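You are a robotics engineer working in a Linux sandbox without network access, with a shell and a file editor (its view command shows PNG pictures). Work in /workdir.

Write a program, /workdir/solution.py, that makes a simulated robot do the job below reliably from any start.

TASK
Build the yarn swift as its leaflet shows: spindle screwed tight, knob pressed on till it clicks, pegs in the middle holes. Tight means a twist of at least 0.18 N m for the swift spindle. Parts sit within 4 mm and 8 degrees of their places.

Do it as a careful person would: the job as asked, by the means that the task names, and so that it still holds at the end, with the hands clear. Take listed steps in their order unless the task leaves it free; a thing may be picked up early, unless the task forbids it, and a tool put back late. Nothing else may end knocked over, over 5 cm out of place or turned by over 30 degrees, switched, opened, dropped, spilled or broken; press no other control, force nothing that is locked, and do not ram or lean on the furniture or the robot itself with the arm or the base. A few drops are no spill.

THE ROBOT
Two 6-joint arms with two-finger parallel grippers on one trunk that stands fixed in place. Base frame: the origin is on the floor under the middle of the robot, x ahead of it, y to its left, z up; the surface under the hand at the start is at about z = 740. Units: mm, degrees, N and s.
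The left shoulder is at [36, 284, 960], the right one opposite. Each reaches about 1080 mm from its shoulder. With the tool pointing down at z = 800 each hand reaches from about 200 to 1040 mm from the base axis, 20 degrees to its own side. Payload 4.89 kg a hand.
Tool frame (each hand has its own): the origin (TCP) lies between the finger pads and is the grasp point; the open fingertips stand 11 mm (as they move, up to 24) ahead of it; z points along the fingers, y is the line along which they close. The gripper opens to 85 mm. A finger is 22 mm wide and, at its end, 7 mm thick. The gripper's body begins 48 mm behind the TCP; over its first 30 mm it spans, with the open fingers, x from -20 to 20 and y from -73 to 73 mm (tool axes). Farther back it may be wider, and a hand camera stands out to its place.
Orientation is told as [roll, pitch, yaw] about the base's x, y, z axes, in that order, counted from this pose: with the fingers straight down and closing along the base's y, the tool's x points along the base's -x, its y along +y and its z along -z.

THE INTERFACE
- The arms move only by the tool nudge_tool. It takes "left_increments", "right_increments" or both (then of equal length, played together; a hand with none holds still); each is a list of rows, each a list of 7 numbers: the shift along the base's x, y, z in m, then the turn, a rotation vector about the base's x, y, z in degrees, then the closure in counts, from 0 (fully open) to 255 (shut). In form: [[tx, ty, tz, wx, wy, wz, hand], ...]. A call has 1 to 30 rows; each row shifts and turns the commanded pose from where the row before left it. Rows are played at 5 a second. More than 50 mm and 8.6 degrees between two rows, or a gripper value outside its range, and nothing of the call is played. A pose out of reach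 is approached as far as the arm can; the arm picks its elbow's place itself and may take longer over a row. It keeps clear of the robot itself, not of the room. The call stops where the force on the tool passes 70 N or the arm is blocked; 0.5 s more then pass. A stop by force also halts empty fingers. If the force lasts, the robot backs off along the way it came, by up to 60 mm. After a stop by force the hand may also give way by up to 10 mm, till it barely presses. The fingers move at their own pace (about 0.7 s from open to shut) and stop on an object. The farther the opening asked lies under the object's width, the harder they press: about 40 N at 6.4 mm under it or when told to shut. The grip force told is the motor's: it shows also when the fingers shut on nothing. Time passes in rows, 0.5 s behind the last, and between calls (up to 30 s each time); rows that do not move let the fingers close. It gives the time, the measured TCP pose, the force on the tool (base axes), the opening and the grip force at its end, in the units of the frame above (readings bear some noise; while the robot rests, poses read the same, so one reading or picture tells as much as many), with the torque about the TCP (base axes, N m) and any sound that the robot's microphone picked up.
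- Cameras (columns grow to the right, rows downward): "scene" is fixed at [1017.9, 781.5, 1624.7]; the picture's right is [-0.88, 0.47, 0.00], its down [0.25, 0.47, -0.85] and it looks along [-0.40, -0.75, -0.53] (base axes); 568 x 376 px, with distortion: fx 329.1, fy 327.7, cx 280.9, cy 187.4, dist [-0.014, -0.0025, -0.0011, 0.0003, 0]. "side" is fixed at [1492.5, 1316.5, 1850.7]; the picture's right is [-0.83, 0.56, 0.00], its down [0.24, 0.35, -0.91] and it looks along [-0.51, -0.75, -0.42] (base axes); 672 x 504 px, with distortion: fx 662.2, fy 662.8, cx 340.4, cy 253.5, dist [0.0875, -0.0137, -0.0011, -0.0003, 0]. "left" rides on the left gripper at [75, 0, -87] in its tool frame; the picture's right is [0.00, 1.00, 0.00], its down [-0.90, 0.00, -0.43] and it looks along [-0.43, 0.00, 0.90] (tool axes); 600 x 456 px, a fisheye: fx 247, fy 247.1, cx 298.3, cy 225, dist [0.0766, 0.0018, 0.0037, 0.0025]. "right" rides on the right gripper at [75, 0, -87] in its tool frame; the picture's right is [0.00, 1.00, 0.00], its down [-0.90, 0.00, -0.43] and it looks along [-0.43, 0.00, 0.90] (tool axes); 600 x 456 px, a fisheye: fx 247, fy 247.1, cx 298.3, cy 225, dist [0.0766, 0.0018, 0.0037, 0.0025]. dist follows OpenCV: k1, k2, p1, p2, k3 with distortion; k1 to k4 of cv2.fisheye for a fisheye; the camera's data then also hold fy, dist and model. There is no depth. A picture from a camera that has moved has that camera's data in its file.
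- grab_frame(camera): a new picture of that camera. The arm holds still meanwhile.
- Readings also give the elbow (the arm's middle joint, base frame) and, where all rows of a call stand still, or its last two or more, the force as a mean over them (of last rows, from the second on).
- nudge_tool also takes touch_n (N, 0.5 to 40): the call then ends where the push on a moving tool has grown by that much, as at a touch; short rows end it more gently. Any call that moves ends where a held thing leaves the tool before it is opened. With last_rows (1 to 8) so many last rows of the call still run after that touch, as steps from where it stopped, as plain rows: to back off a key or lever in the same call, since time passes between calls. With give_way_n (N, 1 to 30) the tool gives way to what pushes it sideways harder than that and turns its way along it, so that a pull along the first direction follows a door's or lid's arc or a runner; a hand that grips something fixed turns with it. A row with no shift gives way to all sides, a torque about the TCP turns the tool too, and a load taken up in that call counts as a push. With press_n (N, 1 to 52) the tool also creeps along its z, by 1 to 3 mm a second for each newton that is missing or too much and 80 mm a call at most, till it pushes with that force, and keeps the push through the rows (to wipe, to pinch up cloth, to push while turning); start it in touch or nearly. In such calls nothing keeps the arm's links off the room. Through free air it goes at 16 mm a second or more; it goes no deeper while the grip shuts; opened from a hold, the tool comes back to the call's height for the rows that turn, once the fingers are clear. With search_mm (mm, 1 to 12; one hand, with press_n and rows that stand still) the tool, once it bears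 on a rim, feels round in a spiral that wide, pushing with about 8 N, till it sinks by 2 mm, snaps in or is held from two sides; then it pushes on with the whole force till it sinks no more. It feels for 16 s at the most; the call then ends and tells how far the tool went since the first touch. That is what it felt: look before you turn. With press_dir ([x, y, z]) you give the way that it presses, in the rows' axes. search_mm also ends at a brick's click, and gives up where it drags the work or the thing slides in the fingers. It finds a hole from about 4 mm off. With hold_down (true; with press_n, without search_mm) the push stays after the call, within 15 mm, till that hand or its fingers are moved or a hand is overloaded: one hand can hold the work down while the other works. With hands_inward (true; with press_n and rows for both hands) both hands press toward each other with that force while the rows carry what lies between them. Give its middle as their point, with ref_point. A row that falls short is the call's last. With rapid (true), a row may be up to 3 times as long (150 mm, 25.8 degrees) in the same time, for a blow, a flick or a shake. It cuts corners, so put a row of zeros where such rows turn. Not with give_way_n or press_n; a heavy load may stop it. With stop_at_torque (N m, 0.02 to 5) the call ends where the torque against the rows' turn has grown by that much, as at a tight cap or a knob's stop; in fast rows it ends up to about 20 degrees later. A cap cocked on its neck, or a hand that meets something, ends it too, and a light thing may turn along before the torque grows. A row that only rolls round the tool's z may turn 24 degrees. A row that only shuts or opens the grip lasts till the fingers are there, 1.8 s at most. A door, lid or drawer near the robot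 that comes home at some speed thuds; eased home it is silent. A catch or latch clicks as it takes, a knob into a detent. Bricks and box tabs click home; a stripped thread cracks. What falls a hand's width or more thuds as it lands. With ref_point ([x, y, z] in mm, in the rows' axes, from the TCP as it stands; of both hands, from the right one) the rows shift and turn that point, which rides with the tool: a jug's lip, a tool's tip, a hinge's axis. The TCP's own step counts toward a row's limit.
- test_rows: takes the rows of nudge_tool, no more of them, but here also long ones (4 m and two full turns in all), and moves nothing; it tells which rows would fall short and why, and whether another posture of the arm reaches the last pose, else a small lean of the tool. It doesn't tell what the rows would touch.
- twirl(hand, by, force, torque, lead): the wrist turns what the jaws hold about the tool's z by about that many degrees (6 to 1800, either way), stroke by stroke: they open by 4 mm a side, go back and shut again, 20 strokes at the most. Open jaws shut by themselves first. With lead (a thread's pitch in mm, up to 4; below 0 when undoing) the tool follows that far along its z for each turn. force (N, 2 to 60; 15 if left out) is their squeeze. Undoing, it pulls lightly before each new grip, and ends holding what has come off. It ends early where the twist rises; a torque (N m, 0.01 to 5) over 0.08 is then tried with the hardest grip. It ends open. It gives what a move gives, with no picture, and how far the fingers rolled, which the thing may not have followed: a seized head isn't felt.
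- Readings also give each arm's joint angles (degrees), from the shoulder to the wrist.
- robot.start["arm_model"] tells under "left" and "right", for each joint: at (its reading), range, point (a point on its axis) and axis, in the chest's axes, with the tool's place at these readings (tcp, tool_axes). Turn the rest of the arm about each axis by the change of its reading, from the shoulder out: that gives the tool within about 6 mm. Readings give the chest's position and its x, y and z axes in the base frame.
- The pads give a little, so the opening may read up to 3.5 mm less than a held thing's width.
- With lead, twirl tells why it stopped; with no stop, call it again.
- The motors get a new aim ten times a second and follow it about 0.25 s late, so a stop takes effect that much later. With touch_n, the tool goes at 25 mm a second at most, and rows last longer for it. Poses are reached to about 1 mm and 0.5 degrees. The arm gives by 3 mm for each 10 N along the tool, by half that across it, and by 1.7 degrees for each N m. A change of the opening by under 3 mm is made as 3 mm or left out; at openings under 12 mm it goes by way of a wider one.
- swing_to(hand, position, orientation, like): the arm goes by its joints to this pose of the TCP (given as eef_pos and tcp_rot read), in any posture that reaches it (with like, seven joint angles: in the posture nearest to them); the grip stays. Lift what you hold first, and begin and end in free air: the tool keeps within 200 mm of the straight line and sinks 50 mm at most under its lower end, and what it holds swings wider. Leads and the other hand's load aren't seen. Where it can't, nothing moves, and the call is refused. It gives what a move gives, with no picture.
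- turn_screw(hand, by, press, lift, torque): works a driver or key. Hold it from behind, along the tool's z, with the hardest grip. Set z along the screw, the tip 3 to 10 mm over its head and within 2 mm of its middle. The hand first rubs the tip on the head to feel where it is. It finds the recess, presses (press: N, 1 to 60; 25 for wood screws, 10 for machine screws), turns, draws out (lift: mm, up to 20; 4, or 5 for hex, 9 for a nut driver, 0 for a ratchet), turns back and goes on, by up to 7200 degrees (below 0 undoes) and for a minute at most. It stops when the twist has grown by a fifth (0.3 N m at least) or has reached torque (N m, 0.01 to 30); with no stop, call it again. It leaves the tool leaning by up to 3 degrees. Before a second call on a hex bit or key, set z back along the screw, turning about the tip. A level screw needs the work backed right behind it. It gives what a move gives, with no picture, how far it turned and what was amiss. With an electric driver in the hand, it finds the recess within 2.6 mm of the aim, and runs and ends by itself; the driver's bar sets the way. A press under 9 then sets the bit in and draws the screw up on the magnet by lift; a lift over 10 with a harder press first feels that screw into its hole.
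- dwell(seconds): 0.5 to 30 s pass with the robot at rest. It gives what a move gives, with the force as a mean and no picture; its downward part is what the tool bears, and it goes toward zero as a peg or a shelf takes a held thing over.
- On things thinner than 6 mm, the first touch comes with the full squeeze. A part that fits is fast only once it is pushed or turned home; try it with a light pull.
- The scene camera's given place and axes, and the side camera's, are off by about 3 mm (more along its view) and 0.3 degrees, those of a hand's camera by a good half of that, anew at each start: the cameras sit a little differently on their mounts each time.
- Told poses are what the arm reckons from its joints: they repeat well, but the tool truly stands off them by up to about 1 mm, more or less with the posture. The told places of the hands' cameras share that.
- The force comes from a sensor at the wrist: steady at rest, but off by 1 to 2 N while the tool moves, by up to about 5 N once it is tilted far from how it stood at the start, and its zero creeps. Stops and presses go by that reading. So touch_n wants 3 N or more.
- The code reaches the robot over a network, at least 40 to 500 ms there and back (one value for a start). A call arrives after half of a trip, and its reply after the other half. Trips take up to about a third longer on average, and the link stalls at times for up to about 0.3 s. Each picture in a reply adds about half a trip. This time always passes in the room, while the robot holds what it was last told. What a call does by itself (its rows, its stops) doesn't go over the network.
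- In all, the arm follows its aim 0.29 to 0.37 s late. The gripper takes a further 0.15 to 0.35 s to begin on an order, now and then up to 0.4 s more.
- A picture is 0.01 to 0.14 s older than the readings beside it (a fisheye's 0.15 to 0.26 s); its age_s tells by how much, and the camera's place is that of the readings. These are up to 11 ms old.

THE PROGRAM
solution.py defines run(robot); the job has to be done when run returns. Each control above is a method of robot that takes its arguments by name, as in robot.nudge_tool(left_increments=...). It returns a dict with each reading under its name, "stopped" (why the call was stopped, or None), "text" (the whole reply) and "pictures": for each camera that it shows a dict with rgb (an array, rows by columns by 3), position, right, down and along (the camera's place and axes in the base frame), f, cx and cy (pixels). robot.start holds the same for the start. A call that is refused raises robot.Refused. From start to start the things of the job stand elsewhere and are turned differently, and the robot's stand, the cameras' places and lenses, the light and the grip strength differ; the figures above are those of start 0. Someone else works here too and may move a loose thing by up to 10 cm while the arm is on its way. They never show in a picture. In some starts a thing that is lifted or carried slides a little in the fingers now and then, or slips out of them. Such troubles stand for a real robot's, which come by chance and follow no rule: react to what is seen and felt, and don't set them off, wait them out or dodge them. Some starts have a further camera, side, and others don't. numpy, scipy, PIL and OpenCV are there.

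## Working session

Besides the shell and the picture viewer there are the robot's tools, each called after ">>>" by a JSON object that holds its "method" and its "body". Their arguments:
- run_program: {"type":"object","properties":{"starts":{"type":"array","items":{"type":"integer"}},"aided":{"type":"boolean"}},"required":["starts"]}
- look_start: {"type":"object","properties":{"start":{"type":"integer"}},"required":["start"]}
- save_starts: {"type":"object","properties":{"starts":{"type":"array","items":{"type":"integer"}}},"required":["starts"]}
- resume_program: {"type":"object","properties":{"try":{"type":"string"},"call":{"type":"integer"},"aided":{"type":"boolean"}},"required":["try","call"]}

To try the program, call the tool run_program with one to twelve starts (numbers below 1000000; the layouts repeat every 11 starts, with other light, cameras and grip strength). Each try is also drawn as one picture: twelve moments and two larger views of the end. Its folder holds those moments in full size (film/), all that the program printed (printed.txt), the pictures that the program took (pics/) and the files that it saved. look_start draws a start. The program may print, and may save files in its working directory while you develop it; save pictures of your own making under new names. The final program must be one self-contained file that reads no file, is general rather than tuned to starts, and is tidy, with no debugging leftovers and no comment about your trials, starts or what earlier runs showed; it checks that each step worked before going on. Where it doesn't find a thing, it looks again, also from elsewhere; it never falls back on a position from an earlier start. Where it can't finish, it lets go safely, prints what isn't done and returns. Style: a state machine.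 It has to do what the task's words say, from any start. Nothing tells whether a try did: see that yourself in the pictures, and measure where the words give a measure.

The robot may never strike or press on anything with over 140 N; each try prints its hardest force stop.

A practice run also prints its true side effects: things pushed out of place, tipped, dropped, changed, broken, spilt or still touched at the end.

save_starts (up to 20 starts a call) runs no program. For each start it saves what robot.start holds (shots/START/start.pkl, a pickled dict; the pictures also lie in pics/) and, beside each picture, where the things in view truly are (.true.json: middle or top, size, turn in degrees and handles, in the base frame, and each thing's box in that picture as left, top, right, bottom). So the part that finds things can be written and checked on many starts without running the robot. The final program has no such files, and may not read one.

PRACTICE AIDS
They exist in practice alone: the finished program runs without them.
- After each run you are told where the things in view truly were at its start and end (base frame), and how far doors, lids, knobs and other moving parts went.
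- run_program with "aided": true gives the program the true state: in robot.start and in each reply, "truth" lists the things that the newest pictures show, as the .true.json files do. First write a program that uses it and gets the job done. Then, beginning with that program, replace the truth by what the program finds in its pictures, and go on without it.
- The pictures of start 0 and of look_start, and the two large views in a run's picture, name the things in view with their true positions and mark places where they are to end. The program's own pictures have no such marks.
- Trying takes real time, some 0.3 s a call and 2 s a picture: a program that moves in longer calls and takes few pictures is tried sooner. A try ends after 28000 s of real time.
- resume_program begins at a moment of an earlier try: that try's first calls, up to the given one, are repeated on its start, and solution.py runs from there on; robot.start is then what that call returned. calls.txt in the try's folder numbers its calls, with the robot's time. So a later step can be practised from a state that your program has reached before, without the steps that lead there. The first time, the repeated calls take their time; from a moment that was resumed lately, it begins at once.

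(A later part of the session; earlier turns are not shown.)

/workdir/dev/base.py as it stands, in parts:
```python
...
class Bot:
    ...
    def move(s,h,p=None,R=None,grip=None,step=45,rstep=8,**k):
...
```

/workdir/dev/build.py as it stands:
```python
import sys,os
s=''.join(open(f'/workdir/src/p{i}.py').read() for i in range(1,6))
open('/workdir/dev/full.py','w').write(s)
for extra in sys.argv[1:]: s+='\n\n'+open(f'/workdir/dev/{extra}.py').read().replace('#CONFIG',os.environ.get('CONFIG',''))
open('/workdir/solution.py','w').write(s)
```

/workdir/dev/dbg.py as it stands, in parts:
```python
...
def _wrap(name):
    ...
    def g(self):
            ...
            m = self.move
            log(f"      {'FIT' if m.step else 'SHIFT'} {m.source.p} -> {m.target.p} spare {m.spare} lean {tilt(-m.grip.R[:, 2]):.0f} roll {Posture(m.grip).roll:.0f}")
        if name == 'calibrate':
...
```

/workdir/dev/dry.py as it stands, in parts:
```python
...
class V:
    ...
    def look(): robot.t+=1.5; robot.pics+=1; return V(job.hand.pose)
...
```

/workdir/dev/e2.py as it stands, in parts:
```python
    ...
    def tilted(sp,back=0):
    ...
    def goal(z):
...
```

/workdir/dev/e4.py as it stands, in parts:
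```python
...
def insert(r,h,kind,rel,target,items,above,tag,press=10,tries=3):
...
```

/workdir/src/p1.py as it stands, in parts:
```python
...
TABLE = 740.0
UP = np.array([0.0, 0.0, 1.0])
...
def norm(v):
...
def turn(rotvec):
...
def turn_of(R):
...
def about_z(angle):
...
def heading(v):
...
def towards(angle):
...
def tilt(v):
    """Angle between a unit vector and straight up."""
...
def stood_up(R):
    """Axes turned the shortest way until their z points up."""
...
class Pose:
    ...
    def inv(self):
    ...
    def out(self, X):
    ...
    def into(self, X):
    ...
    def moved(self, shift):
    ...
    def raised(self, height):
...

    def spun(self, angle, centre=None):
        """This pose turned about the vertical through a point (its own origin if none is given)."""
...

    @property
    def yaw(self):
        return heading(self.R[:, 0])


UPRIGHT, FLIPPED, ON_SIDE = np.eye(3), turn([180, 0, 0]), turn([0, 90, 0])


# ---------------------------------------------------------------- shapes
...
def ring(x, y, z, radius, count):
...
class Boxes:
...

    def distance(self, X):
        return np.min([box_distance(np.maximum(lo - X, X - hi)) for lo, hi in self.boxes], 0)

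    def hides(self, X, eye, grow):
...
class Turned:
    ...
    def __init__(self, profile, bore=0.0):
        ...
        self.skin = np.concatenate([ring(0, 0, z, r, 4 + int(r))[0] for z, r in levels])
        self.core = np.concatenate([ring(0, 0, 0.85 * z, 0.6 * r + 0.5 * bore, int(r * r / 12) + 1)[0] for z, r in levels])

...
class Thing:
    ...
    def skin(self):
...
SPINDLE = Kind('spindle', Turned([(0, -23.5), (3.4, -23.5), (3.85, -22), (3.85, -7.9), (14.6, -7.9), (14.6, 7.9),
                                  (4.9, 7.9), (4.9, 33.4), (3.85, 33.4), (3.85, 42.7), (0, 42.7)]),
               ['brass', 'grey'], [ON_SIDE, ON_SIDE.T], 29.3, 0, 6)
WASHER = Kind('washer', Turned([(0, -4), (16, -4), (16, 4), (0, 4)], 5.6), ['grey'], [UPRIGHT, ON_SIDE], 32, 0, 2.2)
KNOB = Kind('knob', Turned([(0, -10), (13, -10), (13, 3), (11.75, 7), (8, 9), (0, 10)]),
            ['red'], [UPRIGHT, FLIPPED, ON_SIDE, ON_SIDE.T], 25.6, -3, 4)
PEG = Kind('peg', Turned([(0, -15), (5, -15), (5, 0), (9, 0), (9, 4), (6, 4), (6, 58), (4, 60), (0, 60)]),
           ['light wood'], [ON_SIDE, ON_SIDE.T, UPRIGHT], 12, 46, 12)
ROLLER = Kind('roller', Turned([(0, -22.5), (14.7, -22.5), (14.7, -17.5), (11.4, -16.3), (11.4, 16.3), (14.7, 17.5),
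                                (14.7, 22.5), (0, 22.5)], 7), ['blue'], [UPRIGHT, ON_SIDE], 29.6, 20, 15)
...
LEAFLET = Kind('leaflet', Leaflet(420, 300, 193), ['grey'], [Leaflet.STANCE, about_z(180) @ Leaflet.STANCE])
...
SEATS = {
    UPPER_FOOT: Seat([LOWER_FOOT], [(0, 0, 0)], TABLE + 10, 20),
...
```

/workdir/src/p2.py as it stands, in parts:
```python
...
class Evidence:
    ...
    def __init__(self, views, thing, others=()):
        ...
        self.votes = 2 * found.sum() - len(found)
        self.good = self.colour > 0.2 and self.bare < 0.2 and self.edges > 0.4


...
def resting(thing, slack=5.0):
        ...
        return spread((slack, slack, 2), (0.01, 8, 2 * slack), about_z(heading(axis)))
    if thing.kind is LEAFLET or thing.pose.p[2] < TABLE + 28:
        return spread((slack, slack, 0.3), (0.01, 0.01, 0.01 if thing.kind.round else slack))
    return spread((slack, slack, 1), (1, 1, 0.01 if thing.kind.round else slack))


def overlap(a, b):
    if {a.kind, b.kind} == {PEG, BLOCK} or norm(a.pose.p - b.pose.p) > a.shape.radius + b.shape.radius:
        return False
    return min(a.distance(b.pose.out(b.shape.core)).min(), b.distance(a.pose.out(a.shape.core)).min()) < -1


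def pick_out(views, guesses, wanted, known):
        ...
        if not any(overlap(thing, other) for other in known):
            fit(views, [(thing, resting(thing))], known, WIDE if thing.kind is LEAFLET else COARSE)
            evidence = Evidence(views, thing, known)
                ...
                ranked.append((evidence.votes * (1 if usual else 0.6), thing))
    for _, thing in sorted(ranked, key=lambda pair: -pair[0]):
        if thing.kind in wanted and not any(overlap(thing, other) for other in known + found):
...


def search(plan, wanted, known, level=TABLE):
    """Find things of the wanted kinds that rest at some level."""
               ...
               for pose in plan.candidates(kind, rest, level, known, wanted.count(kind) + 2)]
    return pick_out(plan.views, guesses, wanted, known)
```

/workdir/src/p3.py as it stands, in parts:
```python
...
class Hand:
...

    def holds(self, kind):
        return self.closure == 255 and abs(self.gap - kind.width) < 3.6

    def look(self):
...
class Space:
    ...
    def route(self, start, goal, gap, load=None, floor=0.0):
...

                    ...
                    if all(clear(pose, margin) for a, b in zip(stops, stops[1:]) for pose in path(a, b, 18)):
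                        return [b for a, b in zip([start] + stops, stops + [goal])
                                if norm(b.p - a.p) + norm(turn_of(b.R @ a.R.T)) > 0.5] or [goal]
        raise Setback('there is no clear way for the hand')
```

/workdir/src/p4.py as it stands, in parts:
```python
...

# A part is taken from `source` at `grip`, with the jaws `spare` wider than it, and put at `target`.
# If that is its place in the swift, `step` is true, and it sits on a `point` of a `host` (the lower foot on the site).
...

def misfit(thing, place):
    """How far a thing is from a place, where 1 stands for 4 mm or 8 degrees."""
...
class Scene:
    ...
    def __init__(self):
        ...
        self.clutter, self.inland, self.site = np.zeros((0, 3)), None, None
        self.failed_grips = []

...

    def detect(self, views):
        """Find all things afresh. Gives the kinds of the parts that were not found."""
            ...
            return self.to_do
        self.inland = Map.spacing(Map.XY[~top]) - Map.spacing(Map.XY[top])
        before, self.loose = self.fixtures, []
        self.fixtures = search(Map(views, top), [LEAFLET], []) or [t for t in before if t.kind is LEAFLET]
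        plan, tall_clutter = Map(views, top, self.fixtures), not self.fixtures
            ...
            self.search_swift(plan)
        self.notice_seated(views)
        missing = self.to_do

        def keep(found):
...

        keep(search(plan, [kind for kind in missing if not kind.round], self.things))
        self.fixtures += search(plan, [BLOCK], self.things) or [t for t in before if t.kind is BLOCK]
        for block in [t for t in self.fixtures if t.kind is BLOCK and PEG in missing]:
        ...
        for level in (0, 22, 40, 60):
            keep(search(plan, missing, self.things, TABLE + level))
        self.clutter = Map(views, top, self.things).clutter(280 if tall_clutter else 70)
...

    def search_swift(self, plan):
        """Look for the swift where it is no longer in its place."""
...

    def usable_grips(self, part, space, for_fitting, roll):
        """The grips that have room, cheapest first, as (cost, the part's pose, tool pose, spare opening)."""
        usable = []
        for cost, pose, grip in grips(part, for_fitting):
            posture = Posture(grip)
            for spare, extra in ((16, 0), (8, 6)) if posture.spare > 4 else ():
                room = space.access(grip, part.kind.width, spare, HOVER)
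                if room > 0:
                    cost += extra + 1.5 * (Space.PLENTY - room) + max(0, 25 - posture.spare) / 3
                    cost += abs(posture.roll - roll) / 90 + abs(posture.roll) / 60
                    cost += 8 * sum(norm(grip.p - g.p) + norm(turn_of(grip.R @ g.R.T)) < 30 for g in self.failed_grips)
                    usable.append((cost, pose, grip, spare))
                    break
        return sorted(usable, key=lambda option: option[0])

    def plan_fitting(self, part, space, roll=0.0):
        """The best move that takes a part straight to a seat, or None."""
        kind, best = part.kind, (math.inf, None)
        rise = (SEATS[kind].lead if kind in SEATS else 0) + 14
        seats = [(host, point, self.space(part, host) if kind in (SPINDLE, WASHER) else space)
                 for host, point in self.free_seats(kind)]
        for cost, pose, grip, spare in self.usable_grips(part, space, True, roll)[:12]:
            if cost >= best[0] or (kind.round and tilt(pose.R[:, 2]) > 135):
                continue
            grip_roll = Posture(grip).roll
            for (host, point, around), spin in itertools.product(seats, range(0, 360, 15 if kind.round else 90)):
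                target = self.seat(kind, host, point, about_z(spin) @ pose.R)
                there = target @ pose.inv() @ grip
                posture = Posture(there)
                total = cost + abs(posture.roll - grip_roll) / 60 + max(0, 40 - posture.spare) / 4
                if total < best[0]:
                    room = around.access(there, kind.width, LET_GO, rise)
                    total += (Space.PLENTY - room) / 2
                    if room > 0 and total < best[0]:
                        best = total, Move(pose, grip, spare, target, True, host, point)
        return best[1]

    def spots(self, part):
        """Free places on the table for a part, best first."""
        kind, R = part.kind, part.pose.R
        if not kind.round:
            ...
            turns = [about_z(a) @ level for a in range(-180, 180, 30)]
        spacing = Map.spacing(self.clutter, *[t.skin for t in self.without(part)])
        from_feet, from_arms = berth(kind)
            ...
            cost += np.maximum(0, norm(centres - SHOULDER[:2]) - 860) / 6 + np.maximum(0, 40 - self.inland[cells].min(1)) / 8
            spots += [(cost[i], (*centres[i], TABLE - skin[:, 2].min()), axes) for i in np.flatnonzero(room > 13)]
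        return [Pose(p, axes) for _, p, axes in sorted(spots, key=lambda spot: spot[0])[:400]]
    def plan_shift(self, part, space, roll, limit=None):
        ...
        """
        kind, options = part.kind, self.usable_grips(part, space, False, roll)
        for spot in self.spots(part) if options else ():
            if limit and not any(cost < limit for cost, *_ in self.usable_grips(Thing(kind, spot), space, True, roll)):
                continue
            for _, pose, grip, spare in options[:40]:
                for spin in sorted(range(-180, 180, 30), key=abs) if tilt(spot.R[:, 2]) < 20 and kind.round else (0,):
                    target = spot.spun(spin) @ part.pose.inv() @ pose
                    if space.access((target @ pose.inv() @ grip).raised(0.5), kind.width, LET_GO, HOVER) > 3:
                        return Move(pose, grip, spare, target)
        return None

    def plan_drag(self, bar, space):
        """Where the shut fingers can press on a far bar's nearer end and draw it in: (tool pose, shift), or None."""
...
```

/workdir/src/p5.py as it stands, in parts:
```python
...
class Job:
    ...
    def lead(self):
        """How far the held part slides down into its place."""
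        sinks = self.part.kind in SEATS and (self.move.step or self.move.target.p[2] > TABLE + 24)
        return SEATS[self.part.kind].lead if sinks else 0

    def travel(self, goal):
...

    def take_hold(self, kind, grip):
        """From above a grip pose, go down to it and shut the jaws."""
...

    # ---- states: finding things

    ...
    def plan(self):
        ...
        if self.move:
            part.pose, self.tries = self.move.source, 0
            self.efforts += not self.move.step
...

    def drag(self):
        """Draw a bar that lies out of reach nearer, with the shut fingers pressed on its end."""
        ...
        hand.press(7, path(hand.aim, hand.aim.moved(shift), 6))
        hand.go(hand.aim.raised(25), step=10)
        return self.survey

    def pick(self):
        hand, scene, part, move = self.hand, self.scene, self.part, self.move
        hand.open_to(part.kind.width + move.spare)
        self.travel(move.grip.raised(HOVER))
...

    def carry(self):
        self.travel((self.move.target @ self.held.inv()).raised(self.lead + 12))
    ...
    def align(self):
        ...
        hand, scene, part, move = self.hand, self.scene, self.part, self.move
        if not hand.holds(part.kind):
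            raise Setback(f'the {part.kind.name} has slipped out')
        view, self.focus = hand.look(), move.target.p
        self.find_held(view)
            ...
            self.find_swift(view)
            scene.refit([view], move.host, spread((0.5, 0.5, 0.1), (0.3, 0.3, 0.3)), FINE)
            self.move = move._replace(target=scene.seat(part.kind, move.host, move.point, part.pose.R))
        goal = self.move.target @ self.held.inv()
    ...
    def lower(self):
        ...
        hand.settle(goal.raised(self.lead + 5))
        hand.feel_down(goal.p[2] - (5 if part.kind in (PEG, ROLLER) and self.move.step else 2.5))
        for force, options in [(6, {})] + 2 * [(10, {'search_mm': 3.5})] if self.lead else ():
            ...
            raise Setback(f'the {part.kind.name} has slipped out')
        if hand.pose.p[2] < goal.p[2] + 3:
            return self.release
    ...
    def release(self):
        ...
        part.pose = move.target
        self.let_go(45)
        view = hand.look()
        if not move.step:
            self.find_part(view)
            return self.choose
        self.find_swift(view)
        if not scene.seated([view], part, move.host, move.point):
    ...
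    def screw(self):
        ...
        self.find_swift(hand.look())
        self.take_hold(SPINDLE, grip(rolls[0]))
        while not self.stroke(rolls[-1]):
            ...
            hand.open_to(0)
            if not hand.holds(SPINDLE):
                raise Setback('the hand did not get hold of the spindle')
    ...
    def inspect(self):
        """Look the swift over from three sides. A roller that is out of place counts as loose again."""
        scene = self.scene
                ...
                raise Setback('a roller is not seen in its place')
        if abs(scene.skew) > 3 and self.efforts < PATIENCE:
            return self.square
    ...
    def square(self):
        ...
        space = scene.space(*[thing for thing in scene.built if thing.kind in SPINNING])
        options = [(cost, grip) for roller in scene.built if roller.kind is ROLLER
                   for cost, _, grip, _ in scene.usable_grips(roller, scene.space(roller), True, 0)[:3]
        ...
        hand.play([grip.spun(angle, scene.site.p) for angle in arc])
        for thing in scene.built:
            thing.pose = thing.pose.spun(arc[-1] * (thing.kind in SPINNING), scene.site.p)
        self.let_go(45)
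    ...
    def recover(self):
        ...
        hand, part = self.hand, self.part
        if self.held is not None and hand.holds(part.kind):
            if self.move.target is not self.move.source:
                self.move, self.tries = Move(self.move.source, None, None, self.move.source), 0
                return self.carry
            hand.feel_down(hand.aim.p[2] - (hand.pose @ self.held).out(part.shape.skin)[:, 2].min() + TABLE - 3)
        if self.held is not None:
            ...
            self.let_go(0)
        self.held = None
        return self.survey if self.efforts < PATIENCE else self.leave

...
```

```bash
cd /workdir; cp -r src src_021; cat > /tmp/e.py <<'E'
import sys; sys.path.insert(0,'/workdir/dev'); from ed import sub
sub('/workdir/src/p1.py',[
("ring(0, 0, 0.85 * z,","ring(0, 0, 0.93 * z,"),
("""    def distance(self, X):
        return self.shape.distance(self.pose.into(X))
""","""    @property
    def as_usual(self):
        \"\"\"1 if the thing has its usual side up, -1 if it has that side down.\"\"\"
        return self.pose.R[2] @ self.kind.rests[0][2]

    def distance(self, X):
        return self.shape.distance(self.pose.into(X))
"""),
])
sub('/workdir/src/p2.py',[
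("        self.good = self.colour > 0.2 and self.bare < 0.2 and self.edges > 0.4\n",
 "        self.good = self.colour > 0.2 and self.bare < 0.2 and self.edges > (0.25 if self.votes > len(found) / 2 else 0.4)\n"),
("""    if thing.kind is LEAFLET or thing.pose.p[2] < TABLE + 28:
""","""    if not thing.kind.round and abs(thing.pose.R[2, 0]) > 0.035:
        return spread((slack, slack, 4), (4, 4, slack))
    if thing.kind is LEAFLET or thing.pose.p[2] < TABLE + 28:
"""),
(("            fit(views, [(thing, resting(thing))], known, WIDE","    for _, thing in sorted(ranked"),
"""            weight = 1 if abs(thing.pose.R[2, 2] - thing.kind.rests[0][2, 2]) < 0.005 else 0.6 if thing.kind.round else 0.85
            fit(views, [(thing, resting(thing))], known, WIDE if thing.kind is LEAFLET else COARSE)
            evidence = Evidence(views, thing, known)
            if evidence.good and evidence.colour > 0.45 and evidence.shown > 0.5 and evidence.votes > 0:
                ranked.append((evidence.votes * weight, thing))
"""),
(("def search(plan, wanted","    return pick_out(plan.views"),
'''def tumbles(bar):
    """The ways in which a bar may lie after a fall: on any face, and level or propped up by something."""
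    for roll, pitch in itertools.product((0, 90, 180, 270), (0, 7, -7, 15, -15)):
        tumbled = Thing(bar.kind, bar.pose @ Pose(R=turn([0, pitch, 0]) @ turn([roll, 0, 0])))
        tumbled.pose = tumbled.pose.raised(bar.skin[:, 2].min() - tumbled.skin[:, 2].min())
        yield tumbled


def search(plan, wanted, known, level=TABLE, upset=False):
    """Find things of the wanted kinds that rest at some level. Bars lie as usual unless they may have been upset."""
    guesses = [Thing(kind, pose) for kind in dict.fromkeys(wanted) for rest in kind.rests
               for pose in plan.candidates(kind, rest, level, known, wanted.count(kind) + 2)]
    if upset:
        guesses = [thing for guess in guesses for thing in ([guess] if guess.kind.round else tumbles(guess))]
'''),
])
sub('/workdir/src/p3.py',[
("""    def holds(self, kind):
        return self.closure == 255 and abs(self.gap - kind.width) < 3.6
""","""    def holds(self, width):
        return self.closure == 255 and abs(self.gap - width) < 3.6
"""),
])
sub('/workdir/src/p4.py',[
(("# A part is taken from","def misfit("),
'''# A part at `source` is held by the tool at `pose`, where it is `width` wide; the jaws open `spare` wider for that.
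Grip = collections.namedtuple('Grip', 'cost source pose width spare', defaults=(0,))
# If the `target` is the part's place in the swift, `step` is true, and it sits there on a `point` of a `host`.
Move = collections.namedtuple('Move', 'grip target step host point', defaults=(False, None, None))
HOVER = 35.0
LET_GO = 11.0


def grip_at(cost, source, point, R, width, depth):
    """The grip with given tool axes whose fingertips reach some depth past a point, or as far as the table allows."""
    tip = fingertip(width)
    pose = Pose(point - (tip - depth) * R[:, 2], R)
    return Grip(cost, source, pose.raised(max(0, TABLE + 1.9 - pose.out(pads(width, tip).corners)[:, 2].min())), width)


def bar_grips(bar, for_fitting):
    """Ways to hold a bar. One that lies on a wrong face is taken high up, so that it can be tipped over."""
    kind, pose, usual = bar.kind, bar.pose, bar.as_usual > 0.7
    level = max((pose.R @ turn([roll, 0, 0]) for roll in (0, 90, 180, 270)), key=lambda R: R[2, 2])
    length, half_width, half_height = np.abs(level.T @ pose.R) @ kind.shape.half
    offsets = [(40, 0)] * usual if for_fitting else [(40, 0), (80, 4), (length - 17, 8)]
    for (offset, cost), end, away, lean in itertools.product(offsets, (0, 180), (0, 180), (0, 15, 30, 42, -15, -30)):
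        yield grip_at(cost + abs(lean) / 4 + away / 20, pose, pose.p + offset * level @ towards(end),
                      level @ about_z(end) @ tool(away, (-lean, 0)), 2 * half_width, kind.depth if usual else 8 - half_height)


def round_grips(part, for_fitting):
    """Ways to hold a round part. Those for fitting let it be pressed into place; else it may be taken by its ends."""
    kind = part.kind
    poses = [part.pose] + ([part.pose @ Pose(R=FLIPPED)] if kind in (WASHER, ROLLER) else [])
    for pose in (p for p in poses if len(poses) == 1 or tilt(p.R[:, 2]) < 110):
        slant, way = tilt(pose.R[:, 2]), heading(-pose.R[:, 2])
        if slant < 20 or slant > 160:
            tools = [(abs(lean) / 2, tool(yaw, lean * towards(yaw)))
                     for yaw, lean in itertools.product(range(0, 360, 15), (0, 20, -20, 42, -42))]
        else:
            leans = [(slant - 35, 0), (slant - 45, 4), (slant - 28, 4)] if for_fitting else [(0, 0), (25, 6), (-25, 6)]
            tools = [(cost, tool(way + flip, lean * towards(way))) for lean, cost in leans for flip in (0, 180) if lean < 65]
        for cost, R in tools:
            yield grip_at(cost, pose, pose.out([0, 0, kind.hold]), R, kind.width, kind.depth)
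    if not for_fitting and 75 < tilt(part.pose.R[:, 2]) < 105:
        way, (bottom, top) = heading(part.pose.R[:, 2]) + 90, kind.shape.profile[[0, -1], 1]
        for lean, flip in itertools.product((0, 25, -25, 42, -42), (0, 180)):
            yield grip_at(10 + abs(lean) / 4, part.pose, part.pose.out([0, 0, (bottom + top) / 2]),
                          tool(way + flip, lean * towards(way)), top - bottom, 8)


def lays(part):
    """Axes with which a part may be put down, and how far above the table. A bar on a wrong face is let fall tilted."""
    kind, R = part.kind, part.pose.R
    if not kind.round:
        roll = 90 * round(heading([R[2, 2], R[2, 1]]) / 90)
        tips, drop = ([0], 0) if part.as_usual > 0.7 else ([50, -50], 4) if part.as_usual > -0.7 else ([65, -65], 21)
        turns = [about_z(part.pose.yaw + a) @ turn([roll + tip, 0, 0]) for a in range(-90, 90, 10) for tip in tips]
        return [axes for axes in turns if Thing(kind, Pose(R=axes)).as_usual > part.as_usual - 0.01], drop
    if tilt(R[:, 2]) < 20 or (tilt(R[:, 2]) > 160 and kind is not KNOB):
        return [stood_up(R) if tilt(R[:, 2]) < 20 else FLIPPED], 0
    level = about_z(heading(R[:, 2])) @ turn([0, 90 - tilt(R[:, 2]), 0]) @ about_z(-heading(R[:, 2])) @ R
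    return [about_z(a) @ level for a in range(-180, 180, 30)], 0


'''),
("""        self.inland = Map.spacing(Map.XY[~top]) - Map.spacing(Map.XY[top])
        before, self.loose = self.fixtures, []
""","""        before, bars, again = self.fixtures, [t for t in self.loose if not t.kind.round], self.inland is not None
        self.inland, self.loose = Map.spacing(Map.XY[~top]) - Map.spacing(Map.XY[top]), []
"""),
("""        self.notice_seated(views)
        missing = self.to_do
""","""        self.notice_unseated(views, [t for t in self.built if t.kind in (PEG, ROLLER) and not self.roller_on(t)])
        self.notice_seated(views)
        missing = self.to_do
"""),
("""        keep(search(plan, [kind for kind in missing if not kind.round], self.things))
""","""        keep(pick_out(views, bars, missing, self.things))
        keep(search(plan, [kind for kind in missing if not kind.round], self.things, TABLE, again))
"""),
("self.things, TABLE + level))","self.things, TABLE + level, again and level > 0))"),
("""    def search_swift(self, plan):""",'''    def notice_unseated(self, views, parts):
        """Count out those of some fitted parts that the views do not show in their seats. Gives them."""
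        gone = []
        for part in parts:
            host, point = min(self.seats(part.kind), key=lambda seat: norm(seat[0].pose.out(seat[1]) - part.pose.p))
            if not self.seated(views, part, host, point):
                gone += [part] + self.roller_on(part)
        self.built = [thing for thing in self.built if thing not in gone]
        return gone

    def search_swift(self, plan):'''),
("""    def detect(self, views):""",'''    def roller_on(self, peg):
        return [t for t in self.built if (peg.kind, t.kind) == (PEG, ROLLER) and norm(t.pose.p - peg.pose.p) < 40]

    def neighbour(self, part):
        """The nearest loose part, if it is near enough to keep the fingers from this one."""
        gaps = {t: t.distance(part.skin).min() for t in self.loose if t is not part and not self.in_block(t)}
        return min((t for t in gaps if gaps[t] < 45), key=gaps.get, default=None)

    def detect(self, views):'''),
("""            return False
        spacing, (from_feet""","""            return False
        if thing.skin[:, 2].max() > TABLE + 62:
            return True
        spacing, (from_feet"""),
(("    def usable_grips(","        spacing = Map.spacing(self.clutter, *[t.skin for t in self.without(part)])"),
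'''    def usable_grips(self, part, space, for_fitting, roll):
        """The grips that have room, cheapest first."""
        usable = []
        for grip in (round_grips if part.kind.round else bar_grips)(part, for_fitting):
            posture = Posture(grip.pose)
            for spare, cost in ((16, 0), (8, 6)) if posture.spare > 4 else ():
                room = space.access(grip.pose, grip.width, spare, HOVER)
                if room > 0:
                    cost += grip.cost + 1.5 * (Space.PLENTY - room) + max(0, 25 - posture.spare) / 3
                    cost += abs(posture.roll - roll) / 90 + abs(posture.roll) / 60
                    cost += 8 * sum(apart(grip.pose, pose) < 30 for pose in self.failed_grips)
                    usable.append(grip._replace(cost=cost, spare=spare))
                    break
        return sorted(usable, key=lambda grip: grip.cost)

    def plan_fitting(self, part, space, roll):
        """The best move that takes a part straight to a seat, or None."""
        kind, least, best = part.kind, math.inf, None
        rise = (SEATS[kind].lead if kind in SEATS else 0) + 14
        seats = [(host, point, self.space(part, host) if kind in (SPINDLE, WASHER) else space)
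                 for host, point in self.free_seats(kind)]
        for grip in self.usable_grips(part, space, True, roll)[:12]:
            if grip.cost >= least or (kind.round and tilt(grip.source.R[:, 2]) > 135):
                continue
            grip_roll = Posture(grip.pose).roll
            for (host, point, around), spin in itertools.product(seats, range(0, 360, 15 if kind.round else 90)):
                target = self.seat(kind, host, point, about_z(spin) @ grip.source.R)
                there = target @ grip.source.inv() @ grip.pose
                posture = Posture(there)
                cost = grip.cost + abs(posture.roll - grip_roll) / 60 + max(0, 40 - posture.spare) / 4
                if cost < least:
                    room = around.access(there, grip.width, LET_GO, rise)
                    cost += (Space.PLENTY - room) / 2
                    if room > 0 and cost < least:
                        least, best = cost, Move(grip, target, True, host, point)
        return best

    def spots(self, part):
        """Free places on the table for a part, best first."""
        kind, R, (turns, drop) = part.kind, part.pose.R, lays(part)
'''),
("TABLE - skin[:, 2].min()), axes)","TABLE + drop - skin[:, 2].min()), axes)"),
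(("        kind, options = part.kind, self.usable_grips(part, space, False, roll)","    def plan_drag("),
'''        kind, options = part.kind, self.usable_grips(part, space, False, roll)
        for spot in self.spots(part) if options else ():
            if limit and not any(grip.cost < limit for grip in self.usable_grips(Thing(kind, spot), space, True, roll)):
                continue
            spins = sorted(range(-180, 180, 30), key=abs) if tilt(spot.R[:, 2]) < 20 and kind.round else [0]
            for grip, spin in itertools.product(options[:40], spins):
                shift = spot.spun(spin) @ part.pose.inv()
                if space.access((shift @ grip.pose).raised(0.5), grip.width, LET_GO, HOVER) > 3:
                    return Move(grip, shift @ grip.source)
        return None

'''),
])
sub('/workdir/src/p1.py',[
("UPRIGHT, FLIPPED, ON_SIDE = ",'''def apart(a, b):
    """The distance and the angle between two poses, added up."""
    return norm(a.p - b.p) + norm(turn_of(a.R @ b.R.T))


UPRIGHT, FLIPPED, ON_SIDE = ''')])
sub('/workdir/src/p3.py',[
("""                        return [b for a, b in zip([start] + stops, stops + [goal])
                                if norm(b.p - a.p) + norm(turn_of(b.R @ a.R.T)) > 0.5] or [goal]
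""","""                        return [b for a, b in zip([start] + stops, stops + [goal]) if apart(a, b) > 0.5] or [goal]
""")])
sub('/workdir/src/p5.py',[
("""    @property
    def lead(self):""","""    @property
    def holding(self):
        return self.held is not None and self.hand.holds(self.move.grip.width)

    @property
    def lead(self):"""),
("""        sinks = self.part.kind in SEATS and (self.move.step or self.move.target.p[2] > TABLE + 24)
        return SEATS[self.part.kind].lead if sinks else 0
""","""        kind = self.part.kind
        sinks = kind in SEATS and (self.move.step or (kind.round and self.move.target.p[2] > TABLE + 24))
        return SEATS[kind].lead if sinks else 0
"""),
(("    def take_hold(","    # ---- states: finding things"),
'''    def take_hold(self, kind, pose, width):
        """From above a tool pose, go down to it and shut the jaws."""
        hand = self.hand
        hand.settle(pose.raised(HOVER - 8))
        blocked = hand.feel_down(pose.p[2], touch=6) and hand.pose.p[2] > pose.p[2] + 1.5
        if not blocked:
            hand.settle(pose)
            hand.open_to(0)
        if not hand.holds(width):
            raise Setback(f'the hand {"met something on its way to" if blocked else "did not get hold of"} the {kind.name}')

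    def let_go(self, rise):
        """Open and rise. If one finger is under the part, draw it out first."""
        hand, self.held = self.hand, None
        hand.open_to(hand.gap + LET_GO)
        clear = hand.aim.moved(-20 * hand.aim.R[:, 2] * (abs(hand.aim.R[2, 1]) > 0.6))
        hand.go(clear, clear.raised(rise), step=15)

'''),
(("            part.pose, self.tries = self.move.source, 0","    def drag(self):"),
'''            part.pose, self.tries = self.move.grip.source, 0
            self.efforts += not self.move.step
            return self.pick
        if self.pull:
            return self.drag
        self.efforts += 1
        self.part = scene.neighbour(part)
        if self.part is None or self.efforts >= PATIENCE:
            raise Setback(f'there is no way to take the {part.kind.name}')
        return self.examine

'''),
(("        hand, scene, part, move = self.hand, self.scene, self.part, self.move\n        hand.open_to(part.kind.width","    def carry("),
'''        hand, scene, part, grip = self.hand, self.scene, self.part, self.move.grip
        scene.tried_grips.append(grip.pose)
        hand.open_to(grip.width + grip.spare)
        self.travel(grip.pose.raised(HOVER))
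        view = hand.look()
        scene.review(view)
        self.find_part(view)
        if misfit(part, grip.source) > 1.5:
            self.efforts += 1
            return self.plan
        self.take_hold(part.kind, part.pose @ grip.source.inv() @ grip.pose, grip.width)
        scene.refit([hand.look()], part)
        self.move, self.held = self.move._replace(grip=grip._replace(source=part.pose)), hand.pose.inv() @ part.pose
        return self.carry

'''),
("""        if not hand.holds(part.kind):
            raise Setback(f'the {part.kind.name} has slipped out')
        view,""","""        if not self.holding:
            raise Setback(f'the {part.kind.name} has slipped out')
        view,"""),
("""            scene.refit([view], move.host, spread((0.5, 0.5, 0.1), (0.3, 0.3, 0.3)), FINE)
""","""            evidence = scene.refit([view], move.host, spread((0.5, 0.5, 0.1), (0.3, 0.3, 0.3)), FINE)
            if move.host.kind is PEG and evidence.edges < 0.12:
                raise Setback('the peg is not seen under the roller')
"""),
(("        hand.feel_down(goal.p[2] - (5 if","        if hand.pose.p[2] < goal.p[2] + 3:"),
'''        hand.feel_down(goal.p[2] - 2)
        for _ in range(3 if self.lead else 0):
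            if self.holding and hand.pose.p[2] > goal.p[2] + 3:
                hand.feel_down(goal.p[2] - 2, touch=6, step=3)
            if self.holding and hand.pose.p[2] > goal.p[2] + 3:
                hand.press(10, search_mm=3.5)
        if not self.holding:
            raise Setback(f'the {part.kind.name} has slipped out')
'''.replace('range(3 if','range(2 if')),
("""        self.let_go(45)
        view = hand.look()
""","""        self.let_go(45)
        if not part.kind.round and part.as_usual < 0.9:
            scene.loose.remove(part)
            return self.survey
        view = hand.look()
"""),
("        self.take_hold(SPINDLE, grip(rolls[0]))","        self.take_hold(SPINDLE, grip(rolls[0]), SPINDLE.width)"),
("            if not hand.holds(SPINDLE):","            if not hand.holds(SPINDLE.width):"),
(('        """Look the swift over from three sides.',"        if abs(scene.skew) > 3"),
'''        """Look the swift over from three sides. A peg or roller that is out of place counts as loose again."""
        scene = self.scene
        self.focus = scene.site.p + 70 * UP
        views = [self.look_at(self.focus, 280, yaw) for yaw in (-110, 0, 110)]
        self.find_swift(*views)
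        for part in scene.notice_unseated(views, [thing for thing in scene.built if thing.kind in (PEG, ROLLER)]):
            raise Setback(f'a {part.kind.name} is not seen in its place')
'''),
(("        options = [(cost, grip) for roller","        for thing in scene.built:\n            thing.pose = thing.pose.spun"),
'''        options = [grip for roller in scene.built if roller.kind is ROLLER
                   for grip in scene.usable_grips(roller, scene.space(roller), True, 0)[:3]
                   if space.access(grip.pose.spun(arc[-1], scene.site.p), grip.width, LET_GO, HOVER) > 0]
        if not options:
            raise Setback('there is no room to turn the arms')
        grip = min(options, key=lambda option: option.cost)
        hand.open_to(grip.width + grip.spare)
        self.travel(grip.pose.raised(HOVER))
        self.take_hold(ROLLER, grip.pose, grip.width)
        hand.play([grip.pose.spun(angle, scene.site.p) for angle in arc])
'''),
("""        if self.held is not None and hand.holds(part.kind):
            if self.move.target is not self.move.source:
                self.move, self.tries = Move(self.move.source, None, None, self.move.source), 0
                return self.carry
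""","""        if self.holding:
            if self.move.target is not self.move.grip.source:
                self.move, self.tries = Move(self.move.grip, self.move.grip.source), 0
                return self.carry
"""),
("""        self.held = None
        return self.survey if""","""        self.held, self.scene.loose = None, [thing for thing in self.scene.loose if thing is not part]
        return self.survey if"""),
("""        hand.go(hand.aim.raised(25), step=10)
        return self.survey""","""        hand.go(hand.aim.raised(25), step=10)
        self.scene.loose.remove(self.part)
        return self.survey"""),
])
E
python3 /tmp/e.py && sed -i 's/failed_grips/tried_grips/' src/p4.py src/p5.py && sed -i 's/m\.source\.p/m.grip.source.p/; s/m\.spare/m.grip.spare/; s/-m\.grip\.R/-m.grip.pose.R/; s/Posture(m\.grip)/Posture(m.grip.pose)/; s/spare {m.grip.spare}/width {m.grip.width:.0f} spare {m.grip.spare}/' dev/dbg.py && python3 dev/build.py && sed -n '70,200p' dev/dry.py
```

```text
    while state:
        robot.state=state.__name__; c0=time.process_time()
        try: state=state()
        except Setback as e:
            print('   SETBACK',robot.state,e); job.efforts+=5; state=job.recover if job.efforts<PATIENCE+3 else None
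        dt=time.process_time()-c0; robot.t+=dt
        if robot.state=='choose' and not job.scene.built and verbose and job.scene.site: print(' site',job.scene.site.p[:2],round(job.scene.site.yaw),f'{dt:.1f}s')
        if robot.state=='plan':
            moves+=1; m=job.move
            if not m: print('  drag',job.part.kind.name,job.part.pose.p[:2],job.pull and job.pull[1])
            elif verbose or not m.step:
                there=m.target@m.source.inv()@m.grip
                print(f"  {'fit  ' if m.step else 'shift'} {job.part.kind.name:10s}",m.source.p[:2],'->',m.target.p[:2],'spare',m.spare,'lean',round(tilt(-m.grip.R[:,2])),'roll',round(Posture(m.grip).roll),round(Posture(there).roll),'reach',round(Posture(m.grip).spare),round(Posture(there).spare),'room',round(job.scene.space(job.part).access(m.grip,job.part.kind.width,m.spare,35),1),f'{dt:.1f}s')
    job.report(); print('start',n,'moves',moves,'time',round(robot.t),'pics',robot.pics,'cpu',round(time.process_time()-t0))
    G.update(saved); return job
if __name__=='__main__':
    for n in map(int,sys.argv[1:]): dry(n,len(sys.argv)<4)
```

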